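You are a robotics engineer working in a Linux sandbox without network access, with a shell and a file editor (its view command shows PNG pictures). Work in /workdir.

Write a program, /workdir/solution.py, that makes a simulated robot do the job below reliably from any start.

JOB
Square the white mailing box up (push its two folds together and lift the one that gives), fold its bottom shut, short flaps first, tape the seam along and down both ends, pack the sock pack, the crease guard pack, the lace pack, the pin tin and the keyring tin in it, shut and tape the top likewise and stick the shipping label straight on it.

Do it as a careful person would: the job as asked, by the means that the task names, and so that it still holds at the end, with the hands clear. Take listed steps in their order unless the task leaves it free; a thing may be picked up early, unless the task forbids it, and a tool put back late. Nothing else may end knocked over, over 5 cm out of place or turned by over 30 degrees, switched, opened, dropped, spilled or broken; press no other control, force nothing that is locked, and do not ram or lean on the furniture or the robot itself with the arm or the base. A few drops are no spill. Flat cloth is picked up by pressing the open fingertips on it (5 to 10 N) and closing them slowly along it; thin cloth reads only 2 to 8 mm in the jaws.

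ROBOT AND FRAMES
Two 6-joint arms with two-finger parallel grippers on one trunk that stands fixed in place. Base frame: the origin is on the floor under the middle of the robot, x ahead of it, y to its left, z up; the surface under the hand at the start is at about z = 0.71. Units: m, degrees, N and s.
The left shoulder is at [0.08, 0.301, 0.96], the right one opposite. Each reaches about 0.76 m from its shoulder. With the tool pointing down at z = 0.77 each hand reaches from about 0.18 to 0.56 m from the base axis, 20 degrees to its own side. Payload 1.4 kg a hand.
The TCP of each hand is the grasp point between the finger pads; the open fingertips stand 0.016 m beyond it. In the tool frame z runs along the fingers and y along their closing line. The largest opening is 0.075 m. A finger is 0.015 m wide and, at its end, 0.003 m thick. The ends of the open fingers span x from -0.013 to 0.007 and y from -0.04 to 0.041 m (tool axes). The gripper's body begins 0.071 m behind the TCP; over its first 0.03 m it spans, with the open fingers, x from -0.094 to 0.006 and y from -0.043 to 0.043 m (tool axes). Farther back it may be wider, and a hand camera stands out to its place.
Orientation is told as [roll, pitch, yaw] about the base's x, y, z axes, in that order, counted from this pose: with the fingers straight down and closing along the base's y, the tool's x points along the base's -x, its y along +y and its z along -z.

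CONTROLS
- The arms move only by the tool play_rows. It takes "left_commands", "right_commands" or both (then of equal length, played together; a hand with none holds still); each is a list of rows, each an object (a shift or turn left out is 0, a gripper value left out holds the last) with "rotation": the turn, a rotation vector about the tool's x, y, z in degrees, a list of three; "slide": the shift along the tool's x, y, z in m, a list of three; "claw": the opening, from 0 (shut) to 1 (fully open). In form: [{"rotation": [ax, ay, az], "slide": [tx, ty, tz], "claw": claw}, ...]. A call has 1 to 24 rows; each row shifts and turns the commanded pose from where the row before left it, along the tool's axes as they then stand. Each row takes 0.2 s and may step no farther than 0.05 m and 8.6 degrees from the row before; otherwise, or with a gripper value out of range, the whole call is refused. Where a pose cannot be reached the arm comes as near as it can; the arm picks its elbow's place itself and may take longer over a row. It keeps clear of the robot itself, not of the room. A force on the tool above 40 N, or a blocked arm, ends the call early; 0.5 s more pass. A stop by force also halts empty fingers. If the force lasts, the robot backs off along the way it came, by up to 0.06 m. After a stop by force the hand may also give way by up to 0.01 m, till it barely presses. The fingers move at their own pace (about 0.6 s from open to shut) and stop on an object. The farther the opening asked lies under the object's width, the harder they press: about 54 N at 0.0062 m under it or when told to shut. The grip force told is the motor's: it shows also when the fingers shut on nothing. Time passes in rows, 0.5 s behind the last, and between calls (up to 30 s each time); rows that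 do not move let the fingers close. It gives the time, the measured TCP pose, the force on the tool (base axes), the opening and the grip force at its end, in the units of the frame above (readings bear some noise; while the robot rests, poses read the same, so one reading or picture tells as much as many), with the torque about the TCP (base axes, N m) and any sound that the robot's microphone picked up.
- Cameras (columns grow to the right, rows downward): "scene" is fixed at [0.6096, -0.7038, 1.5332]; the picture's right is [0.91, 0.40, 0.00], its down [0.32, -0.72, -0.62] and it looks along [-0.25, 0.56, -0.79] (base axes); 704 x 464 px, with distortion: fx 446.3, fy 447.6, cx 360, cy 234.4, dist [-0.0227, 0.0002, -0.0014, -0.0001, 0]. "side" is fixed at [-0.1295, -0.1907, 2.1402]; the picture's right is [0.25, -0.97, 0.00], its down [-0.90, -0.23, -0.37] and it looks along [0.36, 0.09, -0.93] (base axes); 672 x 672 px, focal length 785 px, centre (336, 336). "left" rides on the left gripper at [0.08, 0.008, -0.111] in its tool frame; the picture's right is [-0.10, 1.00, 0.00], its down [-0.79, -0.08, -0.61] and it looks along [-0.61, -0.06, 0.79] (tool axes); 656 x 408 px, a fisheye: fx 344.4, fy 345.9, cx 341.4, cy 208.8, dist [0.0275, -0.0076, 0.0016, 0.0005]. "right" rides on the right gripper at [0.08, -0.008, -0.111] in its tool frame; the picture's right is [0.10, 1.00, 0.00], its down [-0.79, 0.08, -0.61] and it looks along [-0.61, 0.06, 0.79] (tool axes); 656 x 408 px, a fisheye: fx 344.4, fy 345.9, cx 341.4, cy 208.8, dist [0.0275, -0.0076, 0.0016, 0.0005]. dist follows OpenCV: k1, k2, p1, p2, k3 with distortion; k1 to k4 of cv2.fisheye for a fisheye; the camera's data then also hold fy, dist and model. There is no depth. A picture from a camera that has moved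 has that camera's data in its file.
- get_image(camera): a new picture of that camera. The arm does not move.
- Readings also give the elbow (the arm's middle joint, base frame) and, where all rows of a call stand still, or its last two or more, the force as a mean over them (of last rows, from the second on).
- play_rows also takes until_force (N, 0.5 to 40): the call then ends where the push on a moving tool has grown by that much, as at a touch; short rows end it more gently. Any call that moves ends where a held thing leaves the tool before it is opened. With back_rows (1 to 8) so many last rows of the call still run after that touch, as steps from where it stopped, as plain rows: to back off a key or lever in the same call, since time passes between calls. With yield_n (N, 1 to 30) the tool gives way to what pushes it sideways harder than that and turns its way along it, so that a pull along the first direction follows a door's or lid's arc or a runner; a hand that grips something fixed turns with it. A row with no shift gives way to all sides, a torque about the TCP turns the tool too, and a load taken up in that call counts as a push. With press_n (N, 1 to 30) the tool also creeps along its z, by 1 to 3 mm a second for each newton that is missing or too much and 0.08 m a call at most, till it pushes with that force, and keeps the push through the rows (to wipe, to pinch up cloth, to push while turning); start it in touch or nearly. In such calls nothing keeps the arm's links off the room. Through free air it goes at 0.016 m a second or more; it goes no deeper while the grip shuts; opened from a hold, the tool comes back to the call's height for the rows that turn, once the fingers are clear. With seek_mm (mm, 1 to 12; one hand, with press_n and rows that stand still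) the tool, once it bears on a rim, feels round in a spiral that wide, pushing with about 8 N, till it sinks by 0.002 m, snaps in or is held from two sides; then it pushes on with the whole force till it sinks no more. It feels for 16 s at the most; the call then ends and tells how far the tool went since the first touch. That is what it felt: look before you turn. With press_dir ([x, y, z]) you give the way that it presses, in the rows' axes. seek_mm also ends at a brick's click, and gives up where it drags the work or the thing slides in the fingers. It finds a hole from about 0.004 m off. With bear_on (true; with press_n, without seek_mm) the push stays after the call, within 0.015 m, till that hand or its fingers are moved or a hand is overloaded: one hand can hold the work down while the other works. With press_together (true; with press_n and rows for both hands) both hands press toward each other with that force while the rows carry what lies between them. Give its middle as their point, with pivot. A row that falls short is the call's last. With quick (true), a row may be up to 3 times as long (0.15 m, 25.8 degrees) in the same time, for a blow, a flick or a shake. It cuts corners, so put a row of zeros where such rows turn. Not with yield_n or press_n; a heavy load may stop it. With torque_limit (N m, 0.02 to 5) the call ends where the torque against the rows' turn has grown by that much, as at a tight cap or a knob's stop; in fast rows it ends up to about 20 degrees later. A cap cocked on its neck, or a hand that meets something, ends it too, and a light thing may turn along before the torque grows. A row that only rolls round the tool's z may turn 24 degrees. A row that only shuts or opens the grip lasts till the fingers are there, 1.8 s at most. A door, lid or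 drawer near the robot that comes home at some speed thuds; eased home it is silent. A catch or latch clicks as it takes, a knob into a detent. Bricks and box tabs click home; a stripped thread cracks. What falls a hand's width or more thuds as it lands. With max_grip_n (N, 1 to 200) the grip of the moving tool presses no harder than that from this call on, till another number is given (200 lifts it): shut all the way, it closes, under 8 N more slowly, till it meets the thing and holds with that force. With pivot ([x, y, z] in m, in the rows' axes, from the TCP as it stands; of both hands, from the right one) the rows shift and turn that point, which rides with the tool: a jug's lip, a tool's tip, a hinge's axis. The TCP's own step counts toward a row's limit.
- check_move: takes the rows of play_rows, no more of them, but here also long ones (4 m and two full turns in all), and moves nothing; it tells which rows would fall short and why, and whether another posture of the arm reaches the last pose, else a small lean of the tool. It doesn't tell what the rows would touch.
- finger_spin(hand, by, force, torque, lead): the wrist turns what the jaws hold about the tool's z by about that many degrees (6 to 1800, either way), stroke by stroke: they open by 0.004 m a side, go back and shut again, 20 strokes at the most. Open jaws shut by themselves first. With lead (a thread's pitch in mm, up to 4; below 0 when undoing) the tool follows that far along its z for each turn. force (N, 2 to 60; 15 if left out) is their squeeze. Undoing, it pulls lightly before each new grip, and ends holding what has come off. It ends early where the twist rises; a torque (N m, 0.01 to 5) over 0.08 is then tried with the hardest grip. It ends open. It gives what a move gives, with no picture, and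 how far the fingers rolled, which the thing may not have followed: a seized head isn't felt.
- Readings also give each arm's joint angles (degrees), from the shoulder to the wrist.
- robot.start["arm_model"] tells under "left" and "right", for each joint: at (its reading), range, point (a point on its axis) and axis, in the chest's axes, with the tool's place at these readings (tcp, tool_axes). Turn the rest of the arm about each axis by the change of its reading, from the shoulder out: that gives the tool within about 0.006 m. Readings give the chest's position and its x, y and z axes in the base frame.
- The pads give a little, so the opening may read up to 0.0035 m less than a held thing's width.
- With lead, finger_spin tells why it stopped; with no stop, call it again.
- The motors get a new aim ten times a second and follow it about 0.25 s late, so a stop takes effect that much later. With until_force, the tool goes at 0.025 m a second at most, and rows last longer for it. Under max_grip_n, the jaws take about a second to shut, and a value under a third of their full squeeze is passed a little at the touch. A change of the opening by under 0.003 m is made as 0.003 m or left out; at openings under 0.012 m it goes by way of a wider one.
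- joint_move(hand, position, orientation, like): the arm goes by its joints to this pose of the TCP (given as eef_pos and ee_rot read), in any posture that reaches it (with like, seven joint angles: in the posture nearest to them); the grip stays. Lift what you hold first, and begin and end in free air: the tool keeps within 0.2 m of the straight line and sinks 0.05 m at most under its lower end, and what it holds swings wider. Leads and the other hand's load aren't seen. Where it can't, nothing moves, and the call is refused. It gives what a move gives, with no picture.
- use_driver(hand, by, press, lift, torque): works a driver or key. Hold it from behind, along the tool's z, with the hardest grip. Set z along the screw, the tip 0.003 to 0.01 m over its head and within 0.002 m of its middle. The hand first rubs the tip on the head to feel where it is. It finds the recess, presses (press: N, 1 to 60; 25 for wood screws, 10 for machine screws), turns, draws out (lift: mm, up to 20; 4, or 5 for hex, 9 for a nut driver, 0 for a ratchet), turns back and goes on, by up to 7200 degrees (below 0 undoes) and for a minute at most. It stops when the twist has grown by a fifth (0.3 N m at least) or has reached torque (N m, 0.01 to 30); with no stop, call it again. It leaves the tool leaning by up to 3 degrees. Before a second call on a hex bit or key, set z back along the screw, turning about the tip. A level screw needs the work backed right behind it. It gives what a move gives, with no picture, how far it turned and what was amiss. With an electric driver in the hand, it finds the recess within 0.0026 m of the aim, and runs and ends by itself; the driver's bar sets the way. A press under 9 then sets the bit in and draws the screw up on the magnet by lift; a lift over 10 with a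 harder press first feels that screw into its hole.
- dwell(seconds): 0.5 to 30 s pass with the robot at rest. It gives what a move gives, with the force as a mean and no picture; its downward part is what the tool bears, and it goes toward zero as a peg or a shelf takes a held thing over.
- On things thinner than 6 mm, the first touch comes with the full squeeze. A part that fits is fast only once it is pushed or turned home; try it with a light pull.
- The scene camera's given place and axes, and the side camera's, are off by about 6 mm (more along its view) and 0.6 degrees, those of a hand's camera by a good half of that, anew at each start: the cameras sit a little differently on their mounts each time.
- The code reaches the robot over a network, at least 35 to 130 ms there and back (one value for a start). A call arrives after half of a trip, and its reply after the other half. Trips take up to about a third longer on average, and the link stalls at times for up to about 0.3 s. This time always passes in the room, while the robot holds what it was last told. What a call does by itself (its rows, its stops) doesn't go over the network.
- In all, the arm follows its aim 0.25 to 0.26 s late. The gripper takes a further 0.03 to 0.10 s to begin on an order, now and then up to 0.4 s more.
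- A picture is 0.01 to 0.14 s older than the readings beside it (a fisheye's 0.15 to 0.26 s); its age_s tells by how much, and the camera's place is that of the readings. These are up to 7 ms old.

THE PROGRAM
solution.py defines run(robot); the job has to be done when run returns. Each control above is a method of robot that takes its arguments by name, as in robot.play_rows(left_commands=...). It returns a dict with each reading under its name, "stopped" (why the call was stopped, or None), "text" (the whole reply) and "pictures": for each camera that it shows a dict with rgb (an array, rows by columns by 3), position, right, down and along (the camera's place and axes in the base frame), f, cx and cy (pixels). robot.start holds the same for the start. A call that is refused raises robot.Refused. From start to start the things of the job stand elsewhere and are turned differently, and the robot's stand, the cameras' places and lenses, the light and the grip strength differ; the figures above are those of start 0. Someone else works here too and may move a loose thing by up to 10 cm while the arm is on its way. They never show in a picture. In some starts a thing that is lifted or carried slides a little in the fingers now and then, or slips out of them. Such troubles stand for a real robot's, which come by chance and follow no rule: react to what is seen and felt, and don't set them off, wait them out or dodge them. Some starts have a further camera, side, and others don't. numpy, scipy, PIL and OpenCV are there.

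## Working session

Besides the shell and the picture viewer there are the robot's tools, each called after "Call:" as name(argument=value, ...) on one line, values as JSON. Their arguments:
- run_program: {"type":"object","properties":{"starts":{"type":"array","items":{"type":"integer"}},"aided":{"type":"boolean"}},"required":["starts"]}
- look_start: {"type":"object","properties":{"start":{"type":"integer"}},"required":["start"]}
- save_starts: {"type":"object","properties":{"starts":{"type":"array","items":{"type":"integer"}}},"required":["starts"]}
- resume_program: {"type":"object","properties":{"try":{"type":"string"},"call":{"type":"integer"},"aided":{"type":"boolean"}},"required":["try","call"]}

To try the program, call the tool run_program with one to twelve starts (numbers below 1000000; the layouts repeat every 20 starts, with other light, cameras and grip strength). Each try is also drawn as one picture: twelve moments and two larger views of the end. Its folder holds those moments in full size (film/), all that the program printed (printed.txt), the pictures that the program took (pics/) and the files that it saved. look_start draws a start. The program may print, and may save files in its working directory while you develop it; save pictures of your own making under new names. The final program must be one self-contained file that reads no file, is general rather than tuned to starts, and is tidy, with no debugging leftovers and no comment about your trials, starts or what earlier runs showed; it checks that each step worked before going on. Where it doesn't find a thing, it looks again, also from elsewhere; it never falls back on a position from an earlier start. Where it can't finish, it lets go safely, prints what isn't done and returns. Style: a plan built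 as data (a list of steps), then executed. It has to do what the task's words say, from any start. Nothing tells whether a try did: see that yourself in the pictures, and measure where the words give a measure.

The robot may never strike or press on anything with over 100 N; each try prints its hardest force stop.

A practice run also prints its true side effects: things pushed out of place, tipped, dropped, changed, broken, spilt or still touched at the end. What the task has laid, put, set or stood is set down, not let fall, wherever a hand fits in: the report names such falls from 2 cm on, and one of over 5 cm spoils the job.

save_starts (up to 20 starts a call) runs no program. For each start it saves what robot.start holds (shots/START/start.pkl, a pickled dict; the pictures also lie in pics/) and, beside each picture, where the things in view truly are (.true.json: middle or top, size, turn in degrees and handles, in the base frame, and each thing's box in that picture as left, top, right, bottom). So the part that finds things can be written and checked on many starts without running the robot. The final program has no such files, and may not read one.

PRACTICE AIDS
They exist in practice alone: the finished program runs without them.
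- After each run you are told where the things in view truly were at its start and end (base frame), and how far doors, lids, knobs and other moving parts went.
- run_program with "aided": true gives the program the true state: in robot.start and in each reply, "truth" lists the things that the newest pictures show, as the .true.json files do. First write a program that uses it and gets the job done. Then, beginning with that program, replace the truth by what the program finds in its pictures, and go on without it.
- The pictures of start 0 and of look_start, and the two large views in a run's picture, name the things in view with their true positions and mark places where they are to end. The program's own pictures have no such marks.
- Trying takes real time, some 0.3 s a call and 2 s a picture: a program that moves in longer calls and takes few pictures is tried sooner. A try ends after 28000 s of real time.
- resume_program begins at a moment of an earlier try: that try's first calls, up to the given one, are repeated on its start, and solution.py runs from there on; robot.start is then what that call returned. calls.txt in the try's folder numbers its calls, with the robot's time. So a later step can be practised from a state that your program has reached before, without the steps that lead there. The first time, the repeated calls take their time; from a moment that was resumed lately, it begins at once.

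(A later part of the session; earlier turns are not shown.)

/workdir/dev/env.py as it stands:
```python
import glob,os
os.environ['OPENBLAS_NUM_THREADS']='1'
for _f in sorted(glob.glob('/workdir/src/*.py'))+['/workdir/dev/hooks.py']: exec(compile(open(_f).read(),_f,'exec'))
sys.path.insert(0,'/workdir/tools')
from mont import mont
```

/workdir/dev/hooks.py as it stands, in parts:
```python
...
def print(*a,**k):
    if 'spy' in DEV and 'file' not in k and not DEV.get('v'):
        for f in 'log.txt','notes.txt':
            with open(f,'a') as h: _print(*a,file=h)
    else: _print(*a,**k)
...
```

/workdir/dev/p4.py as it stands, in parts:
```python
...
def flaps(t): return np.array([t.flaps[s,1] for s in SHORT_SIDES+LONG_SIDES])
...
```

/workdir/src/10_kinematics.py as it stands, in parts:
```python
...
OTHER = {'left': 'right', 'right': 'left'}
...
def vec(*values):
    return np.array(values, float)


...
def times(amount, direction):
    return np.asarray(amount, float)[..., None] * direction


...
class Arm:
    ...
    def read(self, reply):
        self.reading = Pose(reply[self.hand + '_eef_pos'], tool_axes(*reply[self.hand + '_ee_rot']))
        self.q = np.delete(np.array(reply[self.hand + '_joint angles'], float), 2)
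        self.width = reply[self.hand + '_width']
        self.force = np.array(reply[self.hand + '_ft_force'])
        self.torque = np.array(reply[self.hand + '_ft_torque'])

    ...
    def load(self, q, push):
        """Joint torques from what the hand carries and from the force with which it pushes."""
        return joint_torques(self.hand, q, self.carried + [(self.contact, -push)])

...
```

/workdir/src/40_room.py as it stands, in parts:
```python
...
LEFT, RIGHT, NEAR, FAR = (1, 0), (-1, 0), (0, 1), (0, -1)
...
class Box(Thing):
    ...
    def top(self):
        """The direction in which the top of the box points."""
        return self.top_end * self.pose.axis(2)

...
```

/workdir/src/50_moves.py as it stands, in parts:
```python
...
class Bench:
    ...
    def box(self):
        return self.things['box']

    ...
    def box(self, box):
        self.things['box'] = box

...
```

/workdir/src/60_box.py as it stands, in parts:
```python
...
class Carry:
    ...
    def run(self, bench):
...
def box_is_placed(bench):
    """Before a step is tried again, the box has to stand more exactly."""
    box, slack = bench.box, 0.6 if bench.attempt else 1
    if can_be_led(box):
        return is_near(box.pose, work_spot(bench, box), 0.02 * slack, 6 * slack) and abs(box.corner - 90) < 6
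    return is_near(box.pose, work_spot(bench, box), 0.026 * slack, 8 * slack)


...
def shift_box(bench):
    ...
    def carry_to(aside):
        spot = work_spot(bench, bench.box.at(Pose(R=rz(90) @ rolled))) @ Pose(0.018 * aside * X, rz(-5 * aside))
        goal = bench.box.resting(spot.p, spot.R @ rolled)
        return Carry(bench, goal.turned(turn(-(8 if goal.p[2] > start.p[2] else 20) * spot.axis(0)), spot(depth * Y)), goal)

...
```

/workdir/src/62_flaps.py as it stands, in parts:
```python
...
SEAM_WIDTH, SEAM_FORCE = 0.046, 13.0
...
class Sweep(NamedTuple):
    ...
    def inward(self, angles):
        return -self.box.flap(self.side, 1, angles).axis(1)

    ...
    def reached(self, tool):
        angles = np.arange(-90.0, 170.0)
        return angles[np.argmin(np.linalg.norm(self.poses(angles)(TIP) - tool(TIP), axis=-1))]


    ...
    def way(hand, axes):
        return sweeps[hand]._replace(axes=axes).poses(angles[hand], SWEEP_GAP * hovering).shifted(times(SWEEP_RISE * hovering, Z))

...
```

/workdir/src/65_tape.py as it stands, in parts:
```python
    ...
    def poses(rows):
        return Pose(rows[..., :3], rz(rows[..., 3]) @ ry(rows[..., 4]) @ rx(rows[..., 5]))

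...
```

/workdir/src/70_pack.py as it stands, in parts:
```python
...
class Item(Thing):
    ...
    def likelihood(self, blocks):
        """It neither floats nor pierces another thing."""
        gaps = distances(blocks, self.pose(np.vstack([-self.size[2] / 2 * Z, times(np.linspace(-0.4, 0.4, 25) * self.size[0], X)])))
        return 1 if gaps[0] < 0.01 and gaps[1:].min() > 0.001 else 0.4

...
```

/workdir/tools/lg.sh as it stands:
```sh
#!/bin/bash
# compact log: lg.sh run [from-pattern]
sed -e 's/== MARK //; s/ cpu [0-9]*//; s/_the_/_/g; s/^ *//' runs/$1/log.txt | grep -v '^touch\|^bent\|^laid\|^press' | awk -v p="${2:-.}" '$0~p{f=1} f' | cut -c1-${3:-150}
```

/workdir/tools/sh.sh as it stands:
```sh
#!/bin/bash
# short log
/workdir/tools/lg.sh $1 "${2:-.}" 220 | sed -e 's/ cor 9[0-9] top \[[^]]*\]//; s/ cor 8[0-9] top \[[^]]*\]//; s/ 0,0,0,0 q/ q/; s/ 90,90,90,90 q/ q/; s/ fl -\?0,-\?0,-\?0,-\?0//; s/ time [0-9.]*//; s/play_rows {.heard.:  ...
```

```bash
cd /workdir && for r in runs/08[789]_*; do echo -n "$(basename $r | cut -c1-3,10-): "; awk '/MARK turn_the_box_bottom/{exit} /MARK square/{printf " #%s", substr($3,length($3))} $1=="touch"{printf " t%.1f,%.1f",$2*1000,$3*1000} $1=="press"{printf " %s:%.1f(%.0f)",$2,$3*1000,$4-$5} /slipped/{printf " SLIP"} /not give/{printf " NOGIVE"}' $r/log.txt; echo; done; tools/lg.sh 089_start193 'fold_the_short_top\|fold_short_top' 200 | cut -c1-220
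```

```text
087140:  #0 t-0.8,-0.9 11:-0.7(18) 14:4.6(22)
087143:  #0 t-1.6,-0.2 11:26.6(1) SLIP #1 t-1.0,-0.0 11:21.9(3) SLIP #2 t-1.4,-0.3 11:0.3(17) 14:6.2(22)
087145:  #0 t0.1,1.5 11:-0.5(16) 14:4.8(23)
087147:  #0 t0.8,-1.0 11:-1.3(20) 14:5.9(24)
087149:  #0 t0.1,1.3 11:-0.3(16) 14:-0.6(19) 17:5.3(25)
087152:  #0 t0.8,0.1 11:-0.9(18) 14:2.8(21)
087157:  #0 t0.2,-0.6 11:-0.6(19) 14:7.1(20)
087158:  #0 t0.9,0.8 11:-0.2(21) 14:3.0(22)
088163:  #0 t-0.9,0.4 11:-0.7(18) 14:3.9(25)
088165:  #0 t-0.2,1.8 11:-0.9(16) 14:4.9(21)
088167:  #0 t1.1,0.1 11:-0.9(18) 14:2.6(21)
088169:  #0 t-0.1,0.8 11:-0.2(16) 14:2.9(20)
088172:  #0 t1.1,0.4 11:21.7(1) SLIP #1 t0.5,0.3 11:21.0(1) SLIP #2 t1.0,0.1 11:-0.7(19) 14:-0.4(25) 17:-1.4(32) 20:4.5(36)
088175:  #0 t0.2,1.6 11:-0.6(15) 14:5.3(22)
088177:  #0 t-0.0,-0.1 11:-0.5(18) 14:4.4(21)
088179:  #0 t-0.3,0.0 11:-0.4(17) 14:5.8(26)
089180:  #0 t-0.9,-0.0 11:-0.6(17) 14:1.2(20) 17:4.0(29)
089181:  #0 t-1.0,0.6 11:-0.7(17) 14:5.1(22)
089184:  #0 t-0.1,-1.6 11:-0.6(19) 14:5.4(22)
089186:  #0 t-0.4,0.2 11:-0.9(19) 14:1.8(20) 17:5.7(26)
089187:  #0 t1.0,-0.3 11:-0.6(18) 14:7.4(22)
089190:  #0 t-0.8,1.0 11:-0.5(17) 14:6.0(20)
089191:  #0 t-1.1,0.6 11:24.9(-1) SLIP #1 t-1.5,-1.4 11:27.5(-1) SLIP #2 t-1.0,-1.4 11:-0.3(22) 14:1.3(24) 17:4.7(31)
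089192:  #0 t0.5,0.4 11:26.2(0) SLIP #1 t0.5,0.4 11:19.6(0) SLIP #2 t0.5,0.5 11:-0.1(18) 14:0.5(23) 17:5.0(29)
089193:  #0 t0.6,1.4 11:-0.7(18) 14:5.9(20)
089198:  #0 t1.1,1.2 11:-0.5(19) 14:1.7(24) 17:4.1(31)
fold_short_top_flaps#0 call 623 time 1208.3
find #48 box 0.355 -0.036 0.765 yaw 83.4 cor 91 top [-0.  0.  1.] 90,64,0,0 90,90,90,90 q 0.34 w 512 err -1 1 2 0.0 cor 0 fl -1,1,-1,0
tuck_far_flap_over_short_ones#0 call 651 time 1255.3
find #50 box 0.355 -0.038 0.765 yaw 84.2 cor 91 top [-0.  0.  1.] 90,82,0,28 90,90,90,90 q 0.33 w 475 err -0 0 3 0.1 cor -0 fl -0,-1,-1,1
fold_long_top_flaps#0 call 672 time 1301.8
find #52 box 0.398 -0.051 0.764 yaw 78.0 cor 91 top [-0.  0.  1.] 90,66,6,52 90,90,90,90 q 0.26 w 362 err -3 2 2 0.3 cor -0 fl -0,-21,0,-0 BAD
set_box_on_work_spot#0 call 698 time 1352.7
confirm #53 box shift 2 118/439 belief err -3 2 2 0.3 cor -0 fl -0,-21,0,-0 BAD
find #54 box 0.362 -0.037 0.764 yaw 84.5 cor 91 top [-0.  0.  1.] 88,84,6,52 90,90,90,90 q 0.32 w 487 err -2 1 2 0.0 cor -0 fl -2,-3,0,-0
fold_long_top_flaps#1 call 720 time 1390.2
find #56 box 0.410 -0.046 0.765 yaw 82.9 cor 90 top [-0.  0.  1.] 90,72,6,52 90,90,90,90 q 0.25 w 368 err -3 2 3 0.5 cor -1 fl -0,-15,0,-0 BAD
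set_box_on_work_spot#0 call 744 time 1435.9
confirm #57 box shift 2 126/449 belief err -3 2 3 0.4 cor -1 fl -0,-15,0,-0 BAD
find #58 box 0.364 -0.038 0.764 yaw 86.7 cor 91 top [-0.  0.  1.] 88,50,6,52 90,90,90,90 q 0.30 w 501 err -1 1 2 0.2 cor -0 fl -2,-37,0,-0 BAD
fold_long_top_flaps#2 call 766 time 1471.7
confirm #59 box shift 4 52/332 belief err -1 1 2 0.2 cor -0 fl -2,-37,0,-0 BAD
find #60 box 0.419 -0.041 0.765 yaw 86.5 cor 92 top [-0.  0.  1.] 88,50,4,52 90,90,90,90 q 0.21 w 419 err -1 1 3 0.3 cor 1 fl -2,-37,-2,-0 BAD
set_box_on_work_spot#0 call 792 time 1523.4
confirm #61 box shift 2 57/286 belief err -1 1 3 0.3 cor 1 fl -2,-37,-2,-0 BAD
find #62 box 0.376 -0.039 0.763 yaw 86.7 cor 91 top [-0.  0.  1.] 88,84,4,52 90,90,90,90 q 0.27 w 473 err -1 1 1 0.4 cor -1 fl -2,-3,-2,-0
fold_long_top_flaps#3 call 810 time 1562.1
find #64 box 0.422 -0.046 0.764 yaw 88.1 cor 91 top [-0.  0.  1.] 90,76,6,52 90,90,90,90 q 0.24 w 376 err -3 1 2 -0.1 cor 0 fl 0,-11,0,-0 BAD
stopped call 834 time 1611.4awk: warning: escape sequence `\|' treated as plain `|'
```

```bash
cd /workdir && cat src/62_flaps*
```

```text
# ---------------------------------------------------------------- folding the flaps

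FLAP_SET, OVER_BEND, TUCK = 0.61, 153.0, 50.0
SWEEP_GAP, SWEEP_RISE = 0.015, 0.032
SEAM_WIDTH, SEAM_FORCE = 0.046, 13.0


def leaning(toward, angle, camera):
    """Tool axes of a hand that points down and leans toward a side, with its camera on a given side."""
    return axes_from(-Z * cos(angle) - unit(toward) * sin(angle), camera)


def between(first, last, step):
    return np.linspace(first, last, int(np.max(np.abs(np.subtract(last, first))) / step) + 2)


class Sweep(NamedTuple):
    """Shut fingertips that follow an upper flap round its crease, `aside` from the flap's middle and `late` degrees after the other hand."""
    box: Box
    side: tuple
    axes: np.ndarray
    aside: np.ndarray = 0 * Z
    late: float = 0.0

    def inward(self, angles):
        return -self.box.flap(self.side, 1, angles).axis(1)

    def poses(self, angles, gap=0.0):
        spot = self.box.flap(self.side, 1, angles)(triple(0, CARD / 2 + gap, 0.068)) + self.aside
        return touching(spot, self.inward(angles), self.axes)

    def reached(self, tool):
        angles = np.arange(-90.0, 170.0)
        return angles[np.argmin(np.linalg.norm(self.poses(angles)(TIP) - tool(TIP), axis=-1))]


def sweep_flaps(body, sweeps, limits, force):
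    """Push flaps, one for each hand, to their limits, evenly so that the light box stays where it is.

    A hand that lags gets more force and no farther aim, since its fingertips would slide down to the crease."""
    aims = {hand: sweep.box.flaps[sweep.side, 1] for hand, sweep in sweeps.items()}
    starts, forces = dict(aims), dict.fromkeys(sweeps, force)
    body.move({hand: sweep.poses(aims[hand]) for hand, sweep in sweeps.items()}, step=0.008)
    for _ in range(36):
        reached = {hand: sweep.reached(body.pose(hand)) for hand, sweep in sweeps.items()}
        note('sweep', *aims.values(), '|', *reached.values(), '|', *forces.values(), verbose=1) #DEV
        behind = min((max(angle - starts[hand], 0) + sweeps[hand].late for hand, angle in reached.items() if angle < limits[hand] - 4), default=None)
        if behind is None:
            return
        paths, pushes = {}, {}
        for hand, sweep in sweeps.items():
            forces[hand] = np.clip(forces[hand] + np.clip((aims[hand] - reached[hand] - 2) / 5, -1, 1), force / 2, 2.2 * force)
            done = behind - sweep.late
            angles = np.linspace(aims[hand], np.clip(starts[hand] + done + (10 if done < 55 else 22), aims[hand], limits[hand]), 4)[1:]
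            paths[hand], aims[hand] = sweep.poses(angles), angles[-1]
            pushes[hand] = times(forces[hand] * np.clip((angles - starts[hand]) / 15, 0, 1), sweep.inward(angles))
        body.must(body.follow(paths, pushes))
    if any(angle < limits[hand] - 10 for hand, angle in reached.items()):
        raise Failed('a flap is jammed')


def crease_flaps(bench, sweeps, limits, force):
    """Fold two opposite flaps in, hold them until their creases take a set, and let them spring back."""
    body = bench.body
    starts = {hand: sweep.poses(bench.box.flaps[sweep.side, 1], SWEEP_GAP) for hand, sweep in sweeps.items()}
    bench.travel({hand: start.shifted(SWEEP_RISE * Z) for hand, start in starts.items()}, claw=0)
    confirm(bench, 'box')
    body.settle(HANDS, 0.003)
    body.move(starts, step=0.012)
    sweep_flaps(body, sweeps, limits, force)
    body.call('dwell', seconds=10)
    clear = {hand: FLAP_SET * limit - 10 for hand, limit in limits.items()}
    body.follow({hand: sweep.poses(between(limits[hand], clear[hand], 10), 0.004) for hand, sweep in sweeps.items()})
    body.move({hand: sweep.poses(clear[hand], 0.02) for hand, sweep in sweeps.items()})
    for hand, sweep in sweeps.items():
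        bench.box = bench.box.folded([sweep.side], FLAP_SET * (limits[hand] - 3))


def fold_short_flaps(right_limit, bench):
    """Bent far enough into the box, a short flap comes back to lie flat."""
    outward = {hand: SIDE[hand] * bench.box.pose.axis(0) for hand in HANDS}
    sweeps = {hand: Sweep(bench.box, side, leaning(outward[hand], 30, outward[hand])) for hand, side in zip(HANDS, SHORT_SIDES)}
    crease_flaps(bench, sweeps, {'left': OVER_BEND, 'right': right_limit}, 3.5)


def fold_long_flaps(bench):
    """Where the far flap is ahead, it first presses the short flaps flat, on whose edges the near one would jam."""
    box, along, toward = bench.box, bench.box.pose.axis(0), bench.box.pose.axis(1)
    ahead = box.flaps[FAR, 1] - box.flaps[NEAR, 1] > 15
    sweeps = {'left': Sweep(box, NEAR, leaning(along + 0.6 * toward, 36, along), -0.02 * along, ahead * (60 - box.flaps[FAR, 1])),
              'right': Sweep(box, FAR, leaning(-along - 0.1 * toward, 42, -along), -0.02 * along)}
    progress, hovering = vec(0, 0, 30, 60, 90, 120), vec(1, 0, 0, 0, 0, 0)
    angles = {hand: np.minimum(box.flaps[sweep.side, 1] + np.maximum(progress - sweep.late, 0), 88) for hand, sweep in sweeps.items()}
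    boxes = [box.folded([NEAR], near).folded([FAR], far) for near, far in zip(angles['left'], angles['right'])]

    def way(hand, axes):
        return sweeps[hand]._replace(axes=axes).poses(angles[hand], SWEEP_GAP * hovering).shifted(times(SWEEP_RISE * hovering, Z))

    for hand in 'right', 'left':
        other = OTHER[hand]
        others = bench.balls(other, bench.body.arms[other].roughly(way(other, sweeps[other].axes)), 0)
        sweeps[hand] = sweeps[hand]._replace(axes=bench.posture(hand, partial(way, hand), boxes, sweeps[hand].axes, (25, 15, 40), others=others))
    crease_flaps(bench, sweeps, dict.fromkeys(HANDS, 88.0), 6.0)


def pinched(box, angles, axes):
    """The left hand's pose on the left corner of the far flap; `axes` count from the flap's."""
    return box.flap(FAR, 1, angles) @ Pose((0.022 - LENGTH / 2, 0, FLAP - 0.016), axes)


def tuck_far_flap(bench):
    """Turn the far flap over the right short one, which the right hand holds flat; from then on it keeps that flap down.

    A push with one hand would send the box away, so the left hand pinches the flap and turns it."""
    body, box = bench.body, bench.box
    angles, outward = np.linspace(0, TUCK, 4), -box.pose.axis(0)
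    boxes = [box.folded([FAR], angle) for angle in angles]
    axes = bench.posture('left', partial(pinched, box, angles), boxes, axes_from(vec(sin(42), 0, -cos(42)), -X), (20, 0, 0), 0.01)
    short, grip = Sweep(box, RIGHT, leaning(outward, 30, outward), 0.025 * box.pose.axis(1)), pinched(box, 0.0, axes)
    bench.travel({'left': grip @ Pose(-0.045 * Z), 'right': short.poses(box.flaps[RIGHT, 1], 0.025)}, claw={'left': 0.03, 'right': 0})
    confirm(bench, 'box')
    body.settle(['left'])
    body.move({'left': grip}, step=0.012)
    body.grip(['left'], 0)
    sweep_flaps(body, {'right': short}, {'right': 98.0}, 3.5)
    body.must(body.follow({'left': pinched(box, between(0, TUCK, 4), axes)}, {'left': -3 * Z}, rest=2))
    body.call('dwell', seconds=8)
    body.follow({'left': pinched(box, between(TUCK, FLAP_SET * TUCK, 5), axes)})
    body.grip(['left'], 0.02)
    body.move({'right': short.poses(90.0, 0.05), 'left': body.goal('left') @ Pose(-0.05 * Z)}, step=0.012)
    bench.box = box.folded([RIGHT], 86.0).folded([FAR], FLAP_SET * TUCK)


def press_seam(bench, hands, along, force):
    """With a finger on either side of the seam, each hand presses the flaps shut this far toward its end of the box."""
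    body, box = bench.body, bench.box
    outward = {hand: SIDE[hand] * box.pose.axis(0) for hand in hands}

    def above(height):
        return {hand: touching(box.pose((DECK + height) * Z) + along * out, -Z, leaning(out, 14, out)) for hand, out in outward.items()}

    bench.travel(above(0.07), claw=0.066)
    confirm(bench, 'box')
    body.settle(hands)
    body.move(above(0.04), step=0.01)
    body.move(above(0.022), dict.fromkeys(hands, -force / 2 * Z), step=0.005, claw=SEAM_WIDTH)
    body.move(above(0), dict.fromkeys(hands, -force * Z), step=0.005, rest=2)


def flaps_are_past(sides, angle, bench):
    return all(bench.box.flaps[side, 1] > angle for side in sides)
```

```bash
cd /workdir && awk '$1>=672 && $1<=745' runs/089_start193/notes.txt | grep "sweep\|posture\|confirm" | cut -c1-120; echo; for r in 180 186 198; do grep -A1 "MARK fold_the_long_top" runs/089_start$r/log.txt | cut -c1-150; c=$(grep "MARK fold_the_long_top" runs/089_start$r/log.txt | head -1 | awk '{print $5}'); awk -v c=$c '$1>=c && $1<=c+25' runs/089_start$r/notes.txt | grep "sweep\|posture" | cut -c1-100; done
```

```text
672 posture right [-1. -1. 19.] 0.9625
672 posture left [-0. -0. -0.] 0.9984
676 confirm #51 box shift 1 85/273 belief err -1 0 3 0.2 cor -0 fl -0,-1,-1,1
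680 sweep 0 28 | -6 28 | 6 6
681 sweep 0 38 | -7 37 | 6.8 5.6
682 sweep 0 47 | -7 53 | 7.8 5.4
683 sweep 3 63 | -6 57 | 8.8 4.4
684 sweep 7 67 | 0 58 | 9.8 5.2
685 sweep 8 68 | 1 62 | 10.8 6.2
686 sweep 11 71 | 11 68 | 11.8 7
687 sweep 18 78 | 30 73 | 11.4 7.2
688 sweep 23 83 | 36 89 | 10.4 7.8
689 sweep 46 88 | 51 90 | 9.4 6.8
690 sweep 61 88 | 77 90 | 8.4 6
691 sweep 88 88 | 100 90 | 7.4 5.2
702 confirm #53 box shift 2 118/439 belief err -3 2 2 0.3 cor -0 fl -0,-21,0,-0 BAD
720 posture right [-1. -2. 18.] 0.9585
720 posture left [ 0. -0.  1.] 0.9979
724 confirm #55 box shift 2 77/289 belief err -2 1 1 0.1 cor -0 fl -2,-3,0,-0
730 sweep 6 51.85 | 4 52 | 6 6
731 sweep 8 62 | 6 68 | 6 5.57
732 sweep 16 70 | 15 77 | 6 4.57
733 sweep 25 79 | 28 81 | 5.8 3.57
734 sweep 37 88 | 43 95 | 4.8 3
735 sweep 53 88 | 53 95 | 3.8 3
736 sweep 63 88 | 65 95 | 3.4 3
737 sweep 87 88 | 92 96 | 3 3

== MARK fold_the_long_top_flaps#0 call 642 time 1260.8 cpu 183
    find #49 box 0.358 0.006 0.761 yaw 83.4 cor 92 top [-0. -0.  1.] 104,88,52,52 90,90,90,90 q 0.27 w 494 err -1 0 -2 0.3 cor -0 fl 14,-1,-1,-1 BAD
642 posture right [-2. -2. 20.] 0.9515
642 posture left [-0.  0.  0.] 0.9982
651 sweep 2 26.5 | -1 26 | 6 6
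652 sweep 2 36.5 | -2 34 | 6.2 5.7
653 sweep 2 44 | -3 37 | 6.6 5.8
654 sweep 2 47 | -3 38 | 7.2 6.8
655 sweep 2 48 | -3 42 | 7.8 7.8
656 sweep 2 52 | -3 47 | 8.4 8.6
657 sweep 2 57 | -3 65 | 9 9.2
658 sweep 12 70 | 12 77 | 9.6 8.2
659 sweep 22 80 | 26 80 | 9.2 7.2
660 sweep 32 88 | 36 88 | 8.2 6.8
661 sweep 46 88 | 47 89 | 7.2 6.4
662 sweep 57 88 | 59 88 | 6.6 5.8
663 sweep 81 88 | 83 88 | 5.8 5.4
664 sweep 88 88 | 89 88 | 5 5
== MARK fold_the_long_top_flaps#0 call 759 time 1461.6 cpu 201
    find #55 box 0.355 0.005 0.763 yaw 81.7 cor 93 top [-0.  0.  1.] 98,80,50,54 90,90,90,90 q 0.30 w 517 err 0 -1 1 -0.1 cor 1 fl 4,-9,-2,0
759 posture right [-1. -2. 18.] 0.9566
759 posture left [-0. -0.  0.] 0.9985
766 sweep 2 26.5 | -1 26 | 6 6
767 sweep 2 36.5 | -2 32 | 6.2 5.7
768 sweep 2 42 | -3 39 | 6.6 6.2
769 sweep 2 49 | -3 56 | 7.2 6.4
770 sweep 8 66 | 2 58 | 7.8 5.4
771 sweep 10 68 | 3 62 | 8.6 6.4
772 sweep 13 71 | 9 68 | 9.6 7.2
773 sweep 19 77 | 21 70 | 10 7.4
774 sweep 22 80 | 25 77 | 9.2 8.4
775 sweep 29 87 | 30 88 | 8.2 8.6
776 sweep 40 88 | 41 88 | 7.6 8
777 sweep 51 88 | 52 88 | 7 7.6
778 sweep 62 88 | 63 88 | 6.4 7.2
779 sweep 85 88 | 88 88 | 5.8 6.8
== MARK fold_the_long_top_flaps#0 call 721 time 1408.5 cpu 215
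    confirm #56 box shift 1 65/330 belief err -1 1 1 0.3 cor -0 fl -2,-25,-1,0 BAD
721 posture right [19. -7. -1.] 0.1985
721 posture left [-2. -7.  3.] 0.9258
730 sweep 0 26 | -2 25 | 6 6
731 sweep 0 36 | -3 34 | 6 5.8
732 sweep 0 44 | -4 37 | 6.2 5.8
733 sweep 0 47 | -4 39 | 6.6 6.8
734 sweep 0 49 | -4 41 | 7 7.8
735 sweep 0 51 | -4 44 | 7.4 8.8
736 sweep 0 54 | -5 56 | 7.8 9.8
737 sweep 6 66 | 0 72 | 8.4 9
738 sweep 10 70 | 7 74 | 9.2 8
739 sweep 17 77 | 19 78 | 9.4 7
740 sweep 28 88 | 32 86 | 8.6 6.4
741 sweep 42 88 | 44 86 | 7.6 6.4
742 sweep 54 88 | 54 86 | 6.8 6.4
743 sweep 64 88 | 63 87 | 6.4 6.4
744 sweep 85 88 | 82 87 | 6.2 6.2
745 sweep 88 88 | 86 87 | 6.4 6
```

View /workdir/runs/089_start193/film.png

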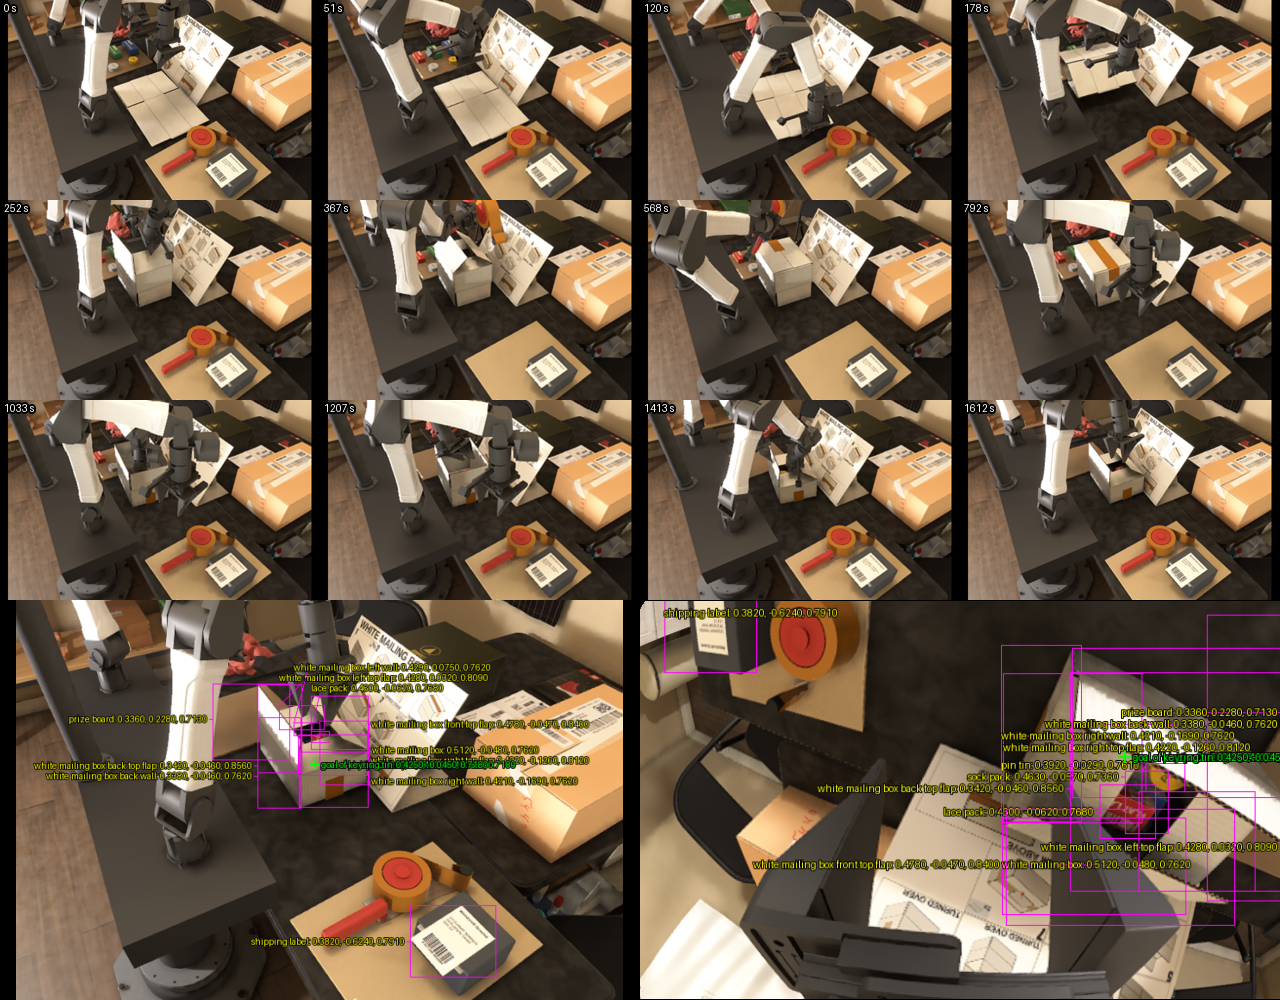

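```bash
cd /workdir && ls -d runs/086*; for r in runs/08[5678]_*; do f=$r/log.txt; [ -f $f ] || f=$r/printed.txt; n=$(grep -c "MARK fold_the_long_top" $f); [ $n -gt 0 ] && { echo "$(basename $r)"; grep -B1 -A3 "MARK fold_the_long_top" $f | grep "box 0\|jam\|MARK fold_the_long_top" | sed 's/top \[[^]]*\]//; s/ 90,90,90,90//; s/time.*//' | cut -c1-120; }; done 2>/dev/null | head -90
```

```text
runs/086_start120
runs/086_start132
085_start106
    found box 0.355 0.018 0.762 yaw 87.7 cor 92  88,91,1,27 off 1 mm 0.2 deg
== MARK fold_the_long_top_flaps#0 call 688 
    found box 0.359 0.019 0.762 yaw 86.2 cor 92  89,91,51,53 off 4 mm 1.5 deg
087_start140
    found box 0.352 0.001 0.762 yaw 90.0 cor 91  91,82,1,27 off 1 mm 0.7 deg
== MARK fold_the_long_top_flaps#0 call 664 
    found box 0.355 0.001 0.762 yaw 89.2 cor 91  91,88,52,53 off 3 mm 0.8 deg
087_start145
    found box 0.349 -0.032 0.762 yaw 85.3 cor 92  91,81,1,26 90,91,90,90 off 17 mm 2.5 deg
== MARK fold_the_long_top_flaps#0 call 775 
    found box 0.407 -0.045 0.762 yaw 80.1 cor 91  91,83,7,31 90,91,90,90 off 60 mm 5.3 deg
    found box 0.394 -0.034 0.762 yaw 85.9 cor 91  91,83,7,31 90,91,90,90 off 29 mm 1.9 deg
    found box 0.385 -0.032 0.762 yaw 85.8 cor 92  91,83,7,30 90,91,90,90 off 20 mm 2.0 deg
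== MARK fold_the_long_top_flaps#1 call 891 
    found box 0.428 -0.041 0.762 yaw 89.2 cor 91  91,84,12,37 90,91,90,90 off 44 mm 3.4 deg
    found box 0.421 -0.035 0.762 yaw 85.7 cor 91  91,84,12,37 90,91,90,90 off 56 mm 2.1 deg
087_start149
    found box 0.348 0.003 0.762 yaw 90.3 cor 90  90,84,1,27 off 1 mm 0.2 deg
== MARK fold_the_long_top_flaps#0 call 668 
    found box 0.351 0.004 0.762 yaw 89.4 cor 90  90,88,52,53 off 3 mm 0.9 deg
087_start157
    found box 0.407 -0.001 0.762 yaw 91.2 cor 90  91,85,0,27 off 0 mm 0.3 deg
== MARK fold_the_long_top_flaps#0 call 702 
    found box 0.412 0.000 0.762 yaw 88.9 cor 90  91,88,52,52 off 5 mm 2.3 deg
087_start158
    found box 0.361 0.001 0.762 yaw 87.6 cor 92  90,81,1,27 off 1 mm 0.2 deg
== MARK fold_the_long_top_flaps#0 call 663 
    found box 0.427 -0.012 0.762 yaw 72.0 cor 91  90,83,8,32 off 67 mm 15.6 deg
    found box 0.399 -0.004 0.762 yaw 88.1 cor 91  90,83,8,32 off 35 mm 1.9 deg
    found box 0.376 -0.001 0.762 yaw 88.6 cor 91  90,83,8,32 off 11 mm 1.4 deg
== MARK fold_the_long_top_flaps#1 call 733 
    found box 0.387 -0.001 0.762 yaw 83.9 cor 91  90,88,53,53 off 11 mm 4.8 deg
    found box 0.379 -0.001 0.762 yaw 88.4 cor 91  90,88,52,53 off 14 mm 1.6 deg
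088_start163
    find #55 box 0.404 -0.001 0.765 yaw 91.9 cor 88  92,88,0,28 q 0.31 w 510 err -1 -1 3 -0.2 cor -0 fl 1,-0,-1,1
== MARK fold_the_long_top_flaps#0 call 719 
    find #57 box 0.406 0.002 0.764 yaw 88.2 cor 88  90,88,48,52 q 0.37 w 508 err -3 1 2 0.1 cor 0 fl -0,-1,-0,1
088_start165
    find #51 box 0.349 -0.036 0.763 yaw 88.9 cor 90  90,86,0,28 q 0.33 w 503 err 2 -3 1 0.1 cor 1 fl -1,-0,-0,1
== MARK fold_the_long_top_flaps#0 call 672 
    find #53 box 0.354 -0.034 0.762 yaw 85.8 cor 90  90,90,52,52 q 0.35 w 498 err 1 -3 -0 -0.0 cor 0 fl -1,2,-1,-1
088_start167
    find #55 box 0.390 -0.039 0.765 yaw 85.9 cor 91  90,80,2,26 q 0.30 w 464 err -6 1 3 0.4 cor -1 fl -1,-0,2,-1
== MARK fold_the_long_top_flaps#0 call 803 
fold the long top flaps: a flap is jammed
    find #57 box 0.380 -0.039 0.766 yaw 83.1 cor 92  90,82,2,32 q 0.29 w 511 err -5 1 4 0.4 cor -0 fl -1,-0,1,-0
    find #59 box 0.396 -0.041 0.766 yaw 82.7 cor 92  90,78,0,30 q 0.25 w 514 err -3 0 4 0.5 cor -0 fl -1,-4,-1,-0
== MARK fold_the_long_top_flaps#1 call 884 
    find #61 box 0.408 -0.038 0.767 yaw 79.4 cor 92  90,80,54,52 q 0.30 w 476 err -4 0 4 -0.3 cor 0 fl -1,-9,1,1
    find #63 box 0.395 -0.041 0.765 yaw 85.1 cor 91  88,86,52,52 q 0.31 w 502 err -6 -1 3 0.4 cor -1 fl -3,-3,-1,-1
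088_start169
    find #51 box 0.350 -0.000 0.766 yaw 89.8 cor 90  90,84,0,28 q 0.31 w 478 err -2 -1 4 0.2 cor -0 fl -0,0,-1,2
== MARK fold_the_long_top_flaps#0 call 674 
    find #53 box 0.350 0.002 0.765 yaw 85.5 cor 92  92,88,52,52 q 0.33 w 508 err -3 -1 3 0.3 cor 1 fl 2,0,1,-0
088_start177
    find #53 box 0.403 0.001 0.763 yaw 89.0 cor 90  92,86,0,28 q 0.26 w 486 err -1 2 1 -0.4 cor -0 fl 1,2,-1,1
== MARK fold_the_long_top_flaps#0 call 691 
    find #55 box 0.406 0.005 0.764 yaw 86.3 cor 89  92,88,52,54 q 0.34 w 493 err 1 3 1 -0.2 cor -1 fl 1,0,-0,1
```

```bash
cd /workdir && python3 - <<'EOF'
import sys; sys.path.insert(0,'/workdir/tools'); from sub import sub
sub('40','''    def tippings(self):''','''    def likelihood(self, blocks):
        """Lying with both ends open, it springs back toward flat and never stays far past square."""
        return 0.5 if self.top[0] > 0.7 and self.corner < 80 else 1

    def tippings(self):''')
sub('60','''    carry = carry_to(0)
    if carry.margin > 0.1:
        carry.run(bench)
    elif box_is_placed(bench):
        max(carry, carry_to(1), carry_to(-1), key=lambda way: way.margin).run(bench)
    else:
        shift_box(bench)''','''    carry = carry_to(0)
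    if carry.margin < 0.1:
        carry = max(carry, carry_to(1), carry_to(-1), key=lambda way: way.margin)
    if carry.margin > (-0.5 if bench.box.top[0] > 0.7 else 0.1) or box_is_placed(bench):
        carry.run(bench)
    else:
        shift_box(bench)''')
sub('60','''or first shift it, if the hands have no room for that."""''','''or first shift it, if the hands have no room for that.

    With both ends open it is shifted only at need, since that may bend it out of square."""''')
sub('55','''(0.0095, 0.0105, 0.0085)[bench.attempt % 3]''','''(0.009, 0.008, 0.0105, 0.007)[bench.attempt % 4]''')
sub('62','''        behind = min((max(angle - starts[hand], 0) + sweeps[hand].late for hand, angle in reached.items() if angle < limits[hand] - 4), default=None)
        if behind is None:
            return
        paths, pushes = {}, {}
        for hand, sweep in sweeps.items():
            forces[hand] = np.clip(forces[hand] + np.clip((aims[hand] - reached[hand] - 2) / 5, -1, 1), force / 2, 2.2 * force)
            done = behind - sweep.late
            angles = np.linspace(aims[hand], np.clip(starts[hand] + done + (10 if done < 55 else 22), aims[hand], limits[hand]), 4)[1:]
            paths[hand], aims[hand] = sweep.poses(angles), angles[-1]
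            pushes[hand] = times(forces[hand] * np.clip((angles - starts[hand]) / 15, 0, 1), sweep.inward(angles))
''','''        behind = min((max(angle - starts[hand], 0) + sweeps[hand].late for hand, angle in reached.items() if angle < limits[hand] - 4), default=None)
        if behind is None:
            return
        paths, pushes = {}, {}
        for hand, sweep in sweeps.items():
            forces[hand] = np.clip(forces[hand] + np.clip((aims[hand] - reached[hand] - 2) / 5, -1, 1), force / 2, 2.2 * force)
            done = behind - sweep.late
            angles = np.linspace(aims[hand], np.clip(starts[hand] + done + (10 if done < 55 else 22), aims[hand], limits[hand]), 4)[1:]
            paths[hand], aims[hand] = sweep.poses(angles), angles[-1]
            push = forces[hand] * np.clip((angles - starts[hand]) / 15, 0, 1)
            if hand in anchors:
                push = np.maximum(push, np.interp(starts[hand] + done - limits[hand], (-14, -4, 30, 75), (0, ANCHOR_FORCE, ANCHOR_FORCE, 0)))
            pushes[hand] = times(push, sweep.inward(angles))
''')
sub('62','''    starts, forces = dict(aims), dict.fromkeys(sweeps, force)
''','''    starts, forces = dict(aims), dict.fromkeys(sweeps, force)
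    anchors = [OTHER[hand] for hand, sweep in sweeps.items() if sweep.late]
''')
sub('62','''    A hand that lags gets more force and no farther aim, since its fingertips would slide down to the crease."""''','''    A hand that lags gets more force and no farther aim, since its fingertips would slide down to the crease.
    Where one hand is late, the other bears on its shut flap and so anchors the box."""''')
sub('62','''SEAM_WIDTH, SEAM_FORCE = 0.046, 13.0''','''SEAM_WIDTH, SEAM_FORCE, ANCHOR_FORCE = 0.046, 13.0, 17.0''')
sub('62','''ahead * (60 - box.flaps[FAR, 1])''','''ahead * (92 - box.flaps[FAR, 1])''')
EOF
cat > /tmp/s.py <<'EOF'
exec(open('/workdir/dev/looks.py').read())
for f in sorted(glob.glob('/workdir/state/*.log')):
    n=0
    with open(f,'rb') as h:
        while True:
            try: r=pickle.load(h); n=r[2]; t=r[1]
            except Exception: break
    print(f,n,t)
EOF
python3 /tmp/s.py; for r in 180 186 191 198; do echo "#### $r"; tools/sh.sh 089_start$r | grep -v "^find\|#0 c\|^tape [0-9?]" | cut -c1-170; done
```

```text
/workdir/state/1798803094_16497.log 560 1168.6
/workdir/state/1798810435_18079.log 329 659.7
/workdir/state/1798810471_18097.log 292 487.7
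/workdir/state/1798810472_18111.log 514 990.0
#### 180
survey
confirm #54 box shift 1 47/204 belief err -1 0 -2 0.4 cor -0 fl 14,-1,-1,-1 BAD
feeder 0
print 0.091
label [  1. -50.   1.] -0.3349 0
end c948

#### 186
survey
wide #37 crease guard pack 0.322 -0.013 0.733 yaw -91.6 q 0.15 w 286 err -0 0 -0 -0.6
fold the short top flaps: a flap is jammed
fold_short_top_flaps#1 c708
!! 980 1905.0 'snap, rip, snap'
feeder 0.0001054
print 0.1997
label [  3. -43.   1.] 0.5987 0
end c1094

#### 191
survey
square the box up: the fingertips slipped off the folds
square_box_up#1 c99
square the box up: the fingertips slipped off the folds
square_box_up#2 c143
feeder 0.009037
print 0.2308
label [  5. -51.   1.] -0.873 0
end c1098

#### 198
survey
clamp right [-110.   13.   -0.   15.] -0.2151
turn_box_top_up#1 c438
clamp right [-110.   11.    2.   15.] -0.2141
clamp right [-110.   15.   -4.   15.] -0.1794
clamp right [-121.   14.   -4.   15.] -0.6895
turn_box_top_up#2 c456
clamp right [70. 10.  5. 15.] -0.2152
turn_box_top_up#3 c476
clamp right [70. 15.  4. 15.] -0.2141
clamp right [70. 15.  6. 15.] -0.1823
clamp right [59. 12.  1. 15.] -0.6933
confirm #56 box shift 1 65/330 belief err -1 1 1 0.3 cor -0 fl -2,-25,-1,0 BAD
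feeder 0
print 0.1465
label [ -1. -46.   1.] -0.0349 0
end c1071
```

```bash
cd /workdir && python3 - <<'EOF'
import sys; sys.path.insert(0,'/workdir/tools'); from sub import sub
sub('62','(-14, -4, 30, 75)','(-8, 0, 30, 75)')
sub('62','vec(0, 0, 30, 60, 90, 120)','vec(0, 0, 30, 60, 105, 152)')
EOF
awk '/MARK tip_the/{p=1} /MARK pack_the_sock/{p=0} p' runs/089_start198/log.txt | cut -c1-170; echo; awk '/MARK pack_the_sock/{p=1} /MARK fold_the_long_top/{p=0} p' runs/089_start186/log.txt | cut -c1-170; c=$(grep "MARK fold_the_short_top" runs/089_start186/log.txt | head -1 | awk '{print $5}'); awk -v c=$c '$1>=c && $1<=c+75' runs/089_start186/notes.txt | grep "sweep" | cut -c1-60 | awk 'NR%3==0'
```

```text
== MARK tip_the_box_on_its_side#0 call 396 time 799.4 cpu 121
    find #28 box 0.334 -0.001 0.800 yaw 90.4 cor 89 top [-1. -0. -0.] 90,90,90,90 0,0,0,0 q 0.34 w 372 err -2 0 2 0.6 cor 1 fl 0,0,-0,-0
== MARK turn_the_box_top_up#0 call 417 time 844.0 cpu 129
    clamp right [-110.   13.   -0.   15.] -0.2151
    find #30 box 0.371 -0.003 0.802 yaw 90.5 cor 88 top [-1. -0. -0.] 90,90,90,90 0,0,0,0 q 0.41 w 547 err -1 0 3 0.3 cor -0 fl 0,0,-0,-0
== MARK turn_the_box_top_up#1 call 438 time 880.0 cpu 136
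    clamp right [-110.   11.    2.   15.] -0.2141
    clamp right [-110.   15.   -4.   15.] -0.1794
    clamp right [-121.   14.   -4.   15.] -0.6895
    find #32 box 0.408 0.015 0.800 yaw 87.2 cor 92 top [-1.  0. -0.] 0,0,0,0 90,90,90,90 q 0.40 w 503 err -2 0 1 -0.1 cor 1 fl 0,0,-1,-1
== MARK turn_the_box_top_up#2 call 456 time 922.7 cpu 148
    clamp right [70. 10.  5. 15.] -0.2152
    find #34 box 0.371 -0.002 0.800 yaw 90.1 cor 92 top [-1. -0. -0.] 0,0,0,0 90,90,90,90 q 0.43 w 504 err -1 -0 2 0.1 cor -0 fl 0,0,-1,-1
== MARK turn_the_box_top_up#3 call 476 time 960.8 cpu 157
    clamp right [70. 15.  4. 15.] -0.2141
    clamp right [70. 15.  6. 15.] -0.1823
    clamp right [59. 12.  1. 15.] -0.6933
    find #36 box 0.355 0.018 0.763 yaw 84.4 cor 93 top [-0.  0.  1.] 0,0,0,0 90,90,90,90 q 0.34 w 496 err 0 1 1 -0.4 cor 1 fl 0,0,-1,-1

== MARK pack_the_sock_pack#0 call 459 time 933.8 cpu 136
    laid 0.051 [-0.716 -0.638  1.723]
    find #33 sock pack 0.396 -0.014 0.735 yaw -89.3 q 0.24 w 114 err -1 -1 -1 -1.3
== MARK pack_the_crease_guard_pack#0 call 494 time 996.0 cpu 141
    laid 0.0487 [-0.552 -0.65   1.384]
    find #36 crease guard pack 0.323 -0.011 0.733 yaw -91.0 q 0.00 w 103 err 1 2 -0 -0.0
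    wide #37 crease guard pack 0.322 -0.013 0.733 yaw -91.6 q 0.15 w 286 err -0 0 -0 -0.6
    find #38 crease guard pack 0.322 -0.015 0.733 yaw -91.4 q 0.16 w 110 err 0 -2 -0 -0.4
== MARK pack_the_lace_pack#0 call 551 time 1105.0 cpu 158
    laid 0.0409 [-0.093 -1.189  2.208]
    find #41 lace pack 0.384 -0.014 0.767 yaw -90.7 q 0.19 w 130 err -1 -1 -1 0.3
== MARK pack_the_pin_tin#0 call 584 time 1161.3 cpu 165
    laid 0.049 [-0.306 -1.046  0.445]
    find #44 pin tin 0.315 0.011 0.763 yaw -157.3 q 0.47 w 115 err -1 -0 1 0.0
== MARK pack_the_keyring_tin#0 call 616 time 1217.7 cpu 170
    laid 0.0528 [-8.723 19.138 -4.358]
    find #47 keyring tin 0.300 -0.028 0.761 yaw -136.3 q 0.42 w 92 err -2 1 -1 0.0
== MARK fold_the_short_top_flaps#0 call 649 time 1273.1 cpu 175
fold the short top flaps: a flap is jammed
    find #49 box 0.355 0.002 0.764 yaw 86.5 cor 91 top [-0. -0.  1.] 70,64,0,0 90,90,90,90 q 0.32 w 528 err -1 1 1 0.3 cor -1 fl -0,-0,-1,0
== MARK fold_the_short_top_flaps#1 call 708 time 1356.8 cpu 184
    find #51 box 0.356 0.003 0.763 yaw 86.2 cor 91 top [-0. -0.  1.] 94,64,2,0 90,90,90,90 q 0.37 w 484 err -0 1 1 0.1 cor -0 fl -1,-0,1,0
== MARK tuck_the_far_flap_over_the_short_ones#0 call 737 time 1409.4 cpu 191
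    find #53 box 0.351 0.002 0.763 yaw 87.8 cor 91 top [-0. -0.  1.] 94,82,2,26 90,90,90,90 q 0.31 w 449 err -1 -0 1 -0.1 cor -0 fl -1,1,1,-0
658 sweep 19 19 | 15 16 | 2.9 2.7
661 sweep 32 32 | 29 28 | 4.3 4.7
664 sweep 53 53 | 51 53 | 4.7 5.1
667 sweep 102 102 | 103 104 | 4.5 3.7
670 sweep 140 105 | 118 106 | 5.9 1.75
673 sweep 140 105 | 118 106 | 7.7 1.75
676 sweep 141 105 | 119 106 | 7.7 1.75
679 sweep 141 105 | 119 106 | 7.7 1.75
682 sweep 141 105 | 119 106 | 7.7 1.75
685 sweep 141 105 | 119 107 | 7.7 1.75
688 sweep 141 105 | 119 107 | 7.7 1.75
691 sweep 141 105 | 119 106 | 7.7 1.75
718 sweep 90 84 | 91 85 | 3.1 2.5
721 sweep 119 105 | 116 105 | 1.9 1.75
724 sweep 127 105 | 118 106 | 4.1 1.75
```

```bash
cd /workdir && for r in runs/08[789]_*; do awk -v r=$(basename $r | cut -c1-3,10-) '/MARK pack/{n=substr($3,10,4)} $1=="laid"{gsub(/[\[\]]/," "); s=s sprintf(" %s(%.0f,%.0f,%.0f)",n,$3,$4,$5)} END{if(s)print r,s}' $r/log.txt; done; grep -h "packing" runs/089_start186/notes.txt runs/089_start180/notes.txt runs/089_start198/notes.txt; for r in runs/08[89]_*; do grep -h "find.*crease guard pack 0.[0-9]* -\?0.0" $r/notes.txt | grep -o "q [0-9.-]* w [0-9]*" | tr '\n' ' '; done
```

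```text
087140  sock(1,-2,3) crea(3,-4,7) lace(-1,-1,3) pin_(1,-1,2) keyr(-0,-0,0)
087145  sock(2,-5,5) crea(-2,-2,2) lace(1,-3,1) pin_(1,-1,-0) keyr(1,-1,2)
087149  sock(3,-1,3) crea(1,-2,1) lace(0,-1,2) pin_(1,0,0) keyr(-1,0,3)
087157  sock(1,-3,5) crea(2,-4,6) lace(-2,-0,-0) pin_(3,-5,2) keyr(2,-1,-0)
087158  sock(1,-0,0) crea(-0,-1,2) lace(3,-3,9) pin_(-0,-2,1) keyr(1,0,0)
088163  sock(2,-3,7) crea(3,-4,5) lace(4,-5,14) pin_(2,-1,5) keyr(0,-1,0)
088165  sock(-1,-1,5) crea(-0,-2,3) lace(-1,-0,2) pin_(-1,-1,2) keyr(1,-1,1)
088167  sock(-1,1,-0) crea(1,-2,3) lace(2,-2,2) pin_(-0,0,-0) keyr(2,0,2)
088169  sock(1,-2,3) crea(1,-1,2) lace(2,-2,6) pin_(0,-1,1) keyr(3,-1,1)
088172  sock(-1,-0,3)
088177  sock(2,-1,4) crea(3,-2,4) lace(2,-0,2) pin_(3,-1,1) keyr(1,-1,2)
089180  sock(2,-1,1) crea(2,-2,5) lace(2,-0,4) pin_(2,-1,3) keyr(2,-0,3)
089184  sock(-0,1,2) crea(1,-2,2) lace(-0,1,1) pin_(1,-3,2) keyr(1,-1,2)
089186  sock(-1,-1,2) crea(-1,-1,1) lace(-0,-1,2) pin_(-0,-1,0) keyr(-9,19,-4)
089190  sock(-0,-1,5) crea(-2,-0,1) lace(2,-4,4) pin_(3,-2,1)
089191  sock(2,-1,5) crea(1,-2,3) lace(3,-3,13) pin_(-0,-0,-2) keyr(-1,3,3)
089193  sock(-1,0,2) crea(-1,1,1) lace(1,-5,11) pin_(1,-1,1) keyr(1,-2,1)
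089198  sock(-2,-0,1) crea(-0,-0,1) lace(-1,-0,1) pin_(1,-2,3) keyr(0,0,-1)
459 packing sock pack [-86.5  -4.9  -0.1   0.    0.5   0.   18.   -0.    0.    0.4] 1.012
494 packing crease guard pack [-28.8 -11.5   0.    0.2   0.9   0.   -8.8  -0.    9.5   2.9] 0.2737
551 packing lace pack [14.1  0.1 -0.4  0.   0.8 -0.1  7.5  0.1  0.5  4.4] 1.015
584 packing pin tin [ 68.    0.7   0.   -0.1   0.5   2.1 -13.    0.   -1.7  11.1] 0.1424
616 packing keyring tin [ 45.6 -14.1   0.2   0.    0.1  -0.1 -17.6  -0.2   1.5  10. ] 0.1765
429 packing sock pack [-175.1   -6.     0.1    0.1    1.    -0.1   18.3    0.1    0.     0.2] 0.9787
459 packing crease guard pack [-146.9  -11.    -0.1    0.1    0.9   -0.5   -8.    -0.     7.8   12.1] 0.393
489 packing lace pack [154.8  -0.    0.   -0.    1.   -0.4   9.1   0.2   0.8   1.9] 0.9774
521 packing pin tin [-34.5   2.   -0.5  -0.    1.    0.6 -11.9  -0.   -2.9  18. ] 0.3144
555 packing keyring tin [-68.3 -14.9  -0.    0.1   0.6  -0.7 -16.5  -2.1   0.2  29.5] 0.2706
497 packing sock pack [109.2  -5.4  -0.1   0.1   0.8   0.1  18.3   0.1  -0.   12.6] 0.9461
533 packing crease guard pack [-88.1  -8.1   0.    0.    0.3  -0.   -7.9   0.2  10.   26. ] 0.0895
569 packing lace pack [11.1 -0.   0.   0.   0.6 -0.1  6.8 -0.1  0.   1.3] 1.055
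600 packing pin tin [ 56.7   1.4   0.   -0.    0.4   0.3 -13.3  -0.   -2.9  14.8] 0.02064
631 packing keyring tin [108.1 -11.5   0.    0.    0.3   0.4 -17.2   0.1   0.4   4.9] 0.01357
q 0.25 w 113 q 0.25 w 113 q 0.32 w 109 q 0.32 w 109 q 0.26 w 111 q 0.26 w 111 q 0.10 w 150 q 0.10 w 150 q 0.23 w 110 q 0.23 w 110 q 0.17 w 150 q 0.17 w 150 q 0.21 w 109 q 0.21 w 109 q 0.28 w 105 q 0.28 w 105 q 0.20 w 103 q 0.20 w 103 q 0.00 w 103 q 0.00 w 103 q 0.16 w 110 q 0.16 w 110 q 0.31 w 72 q 0.31 w 72 q 0.19 w 105 q 0.19 w 105 q 0.29 w 105 q 0.29 w 105 q 0.14 w 110 q 0.14 w 110 
```

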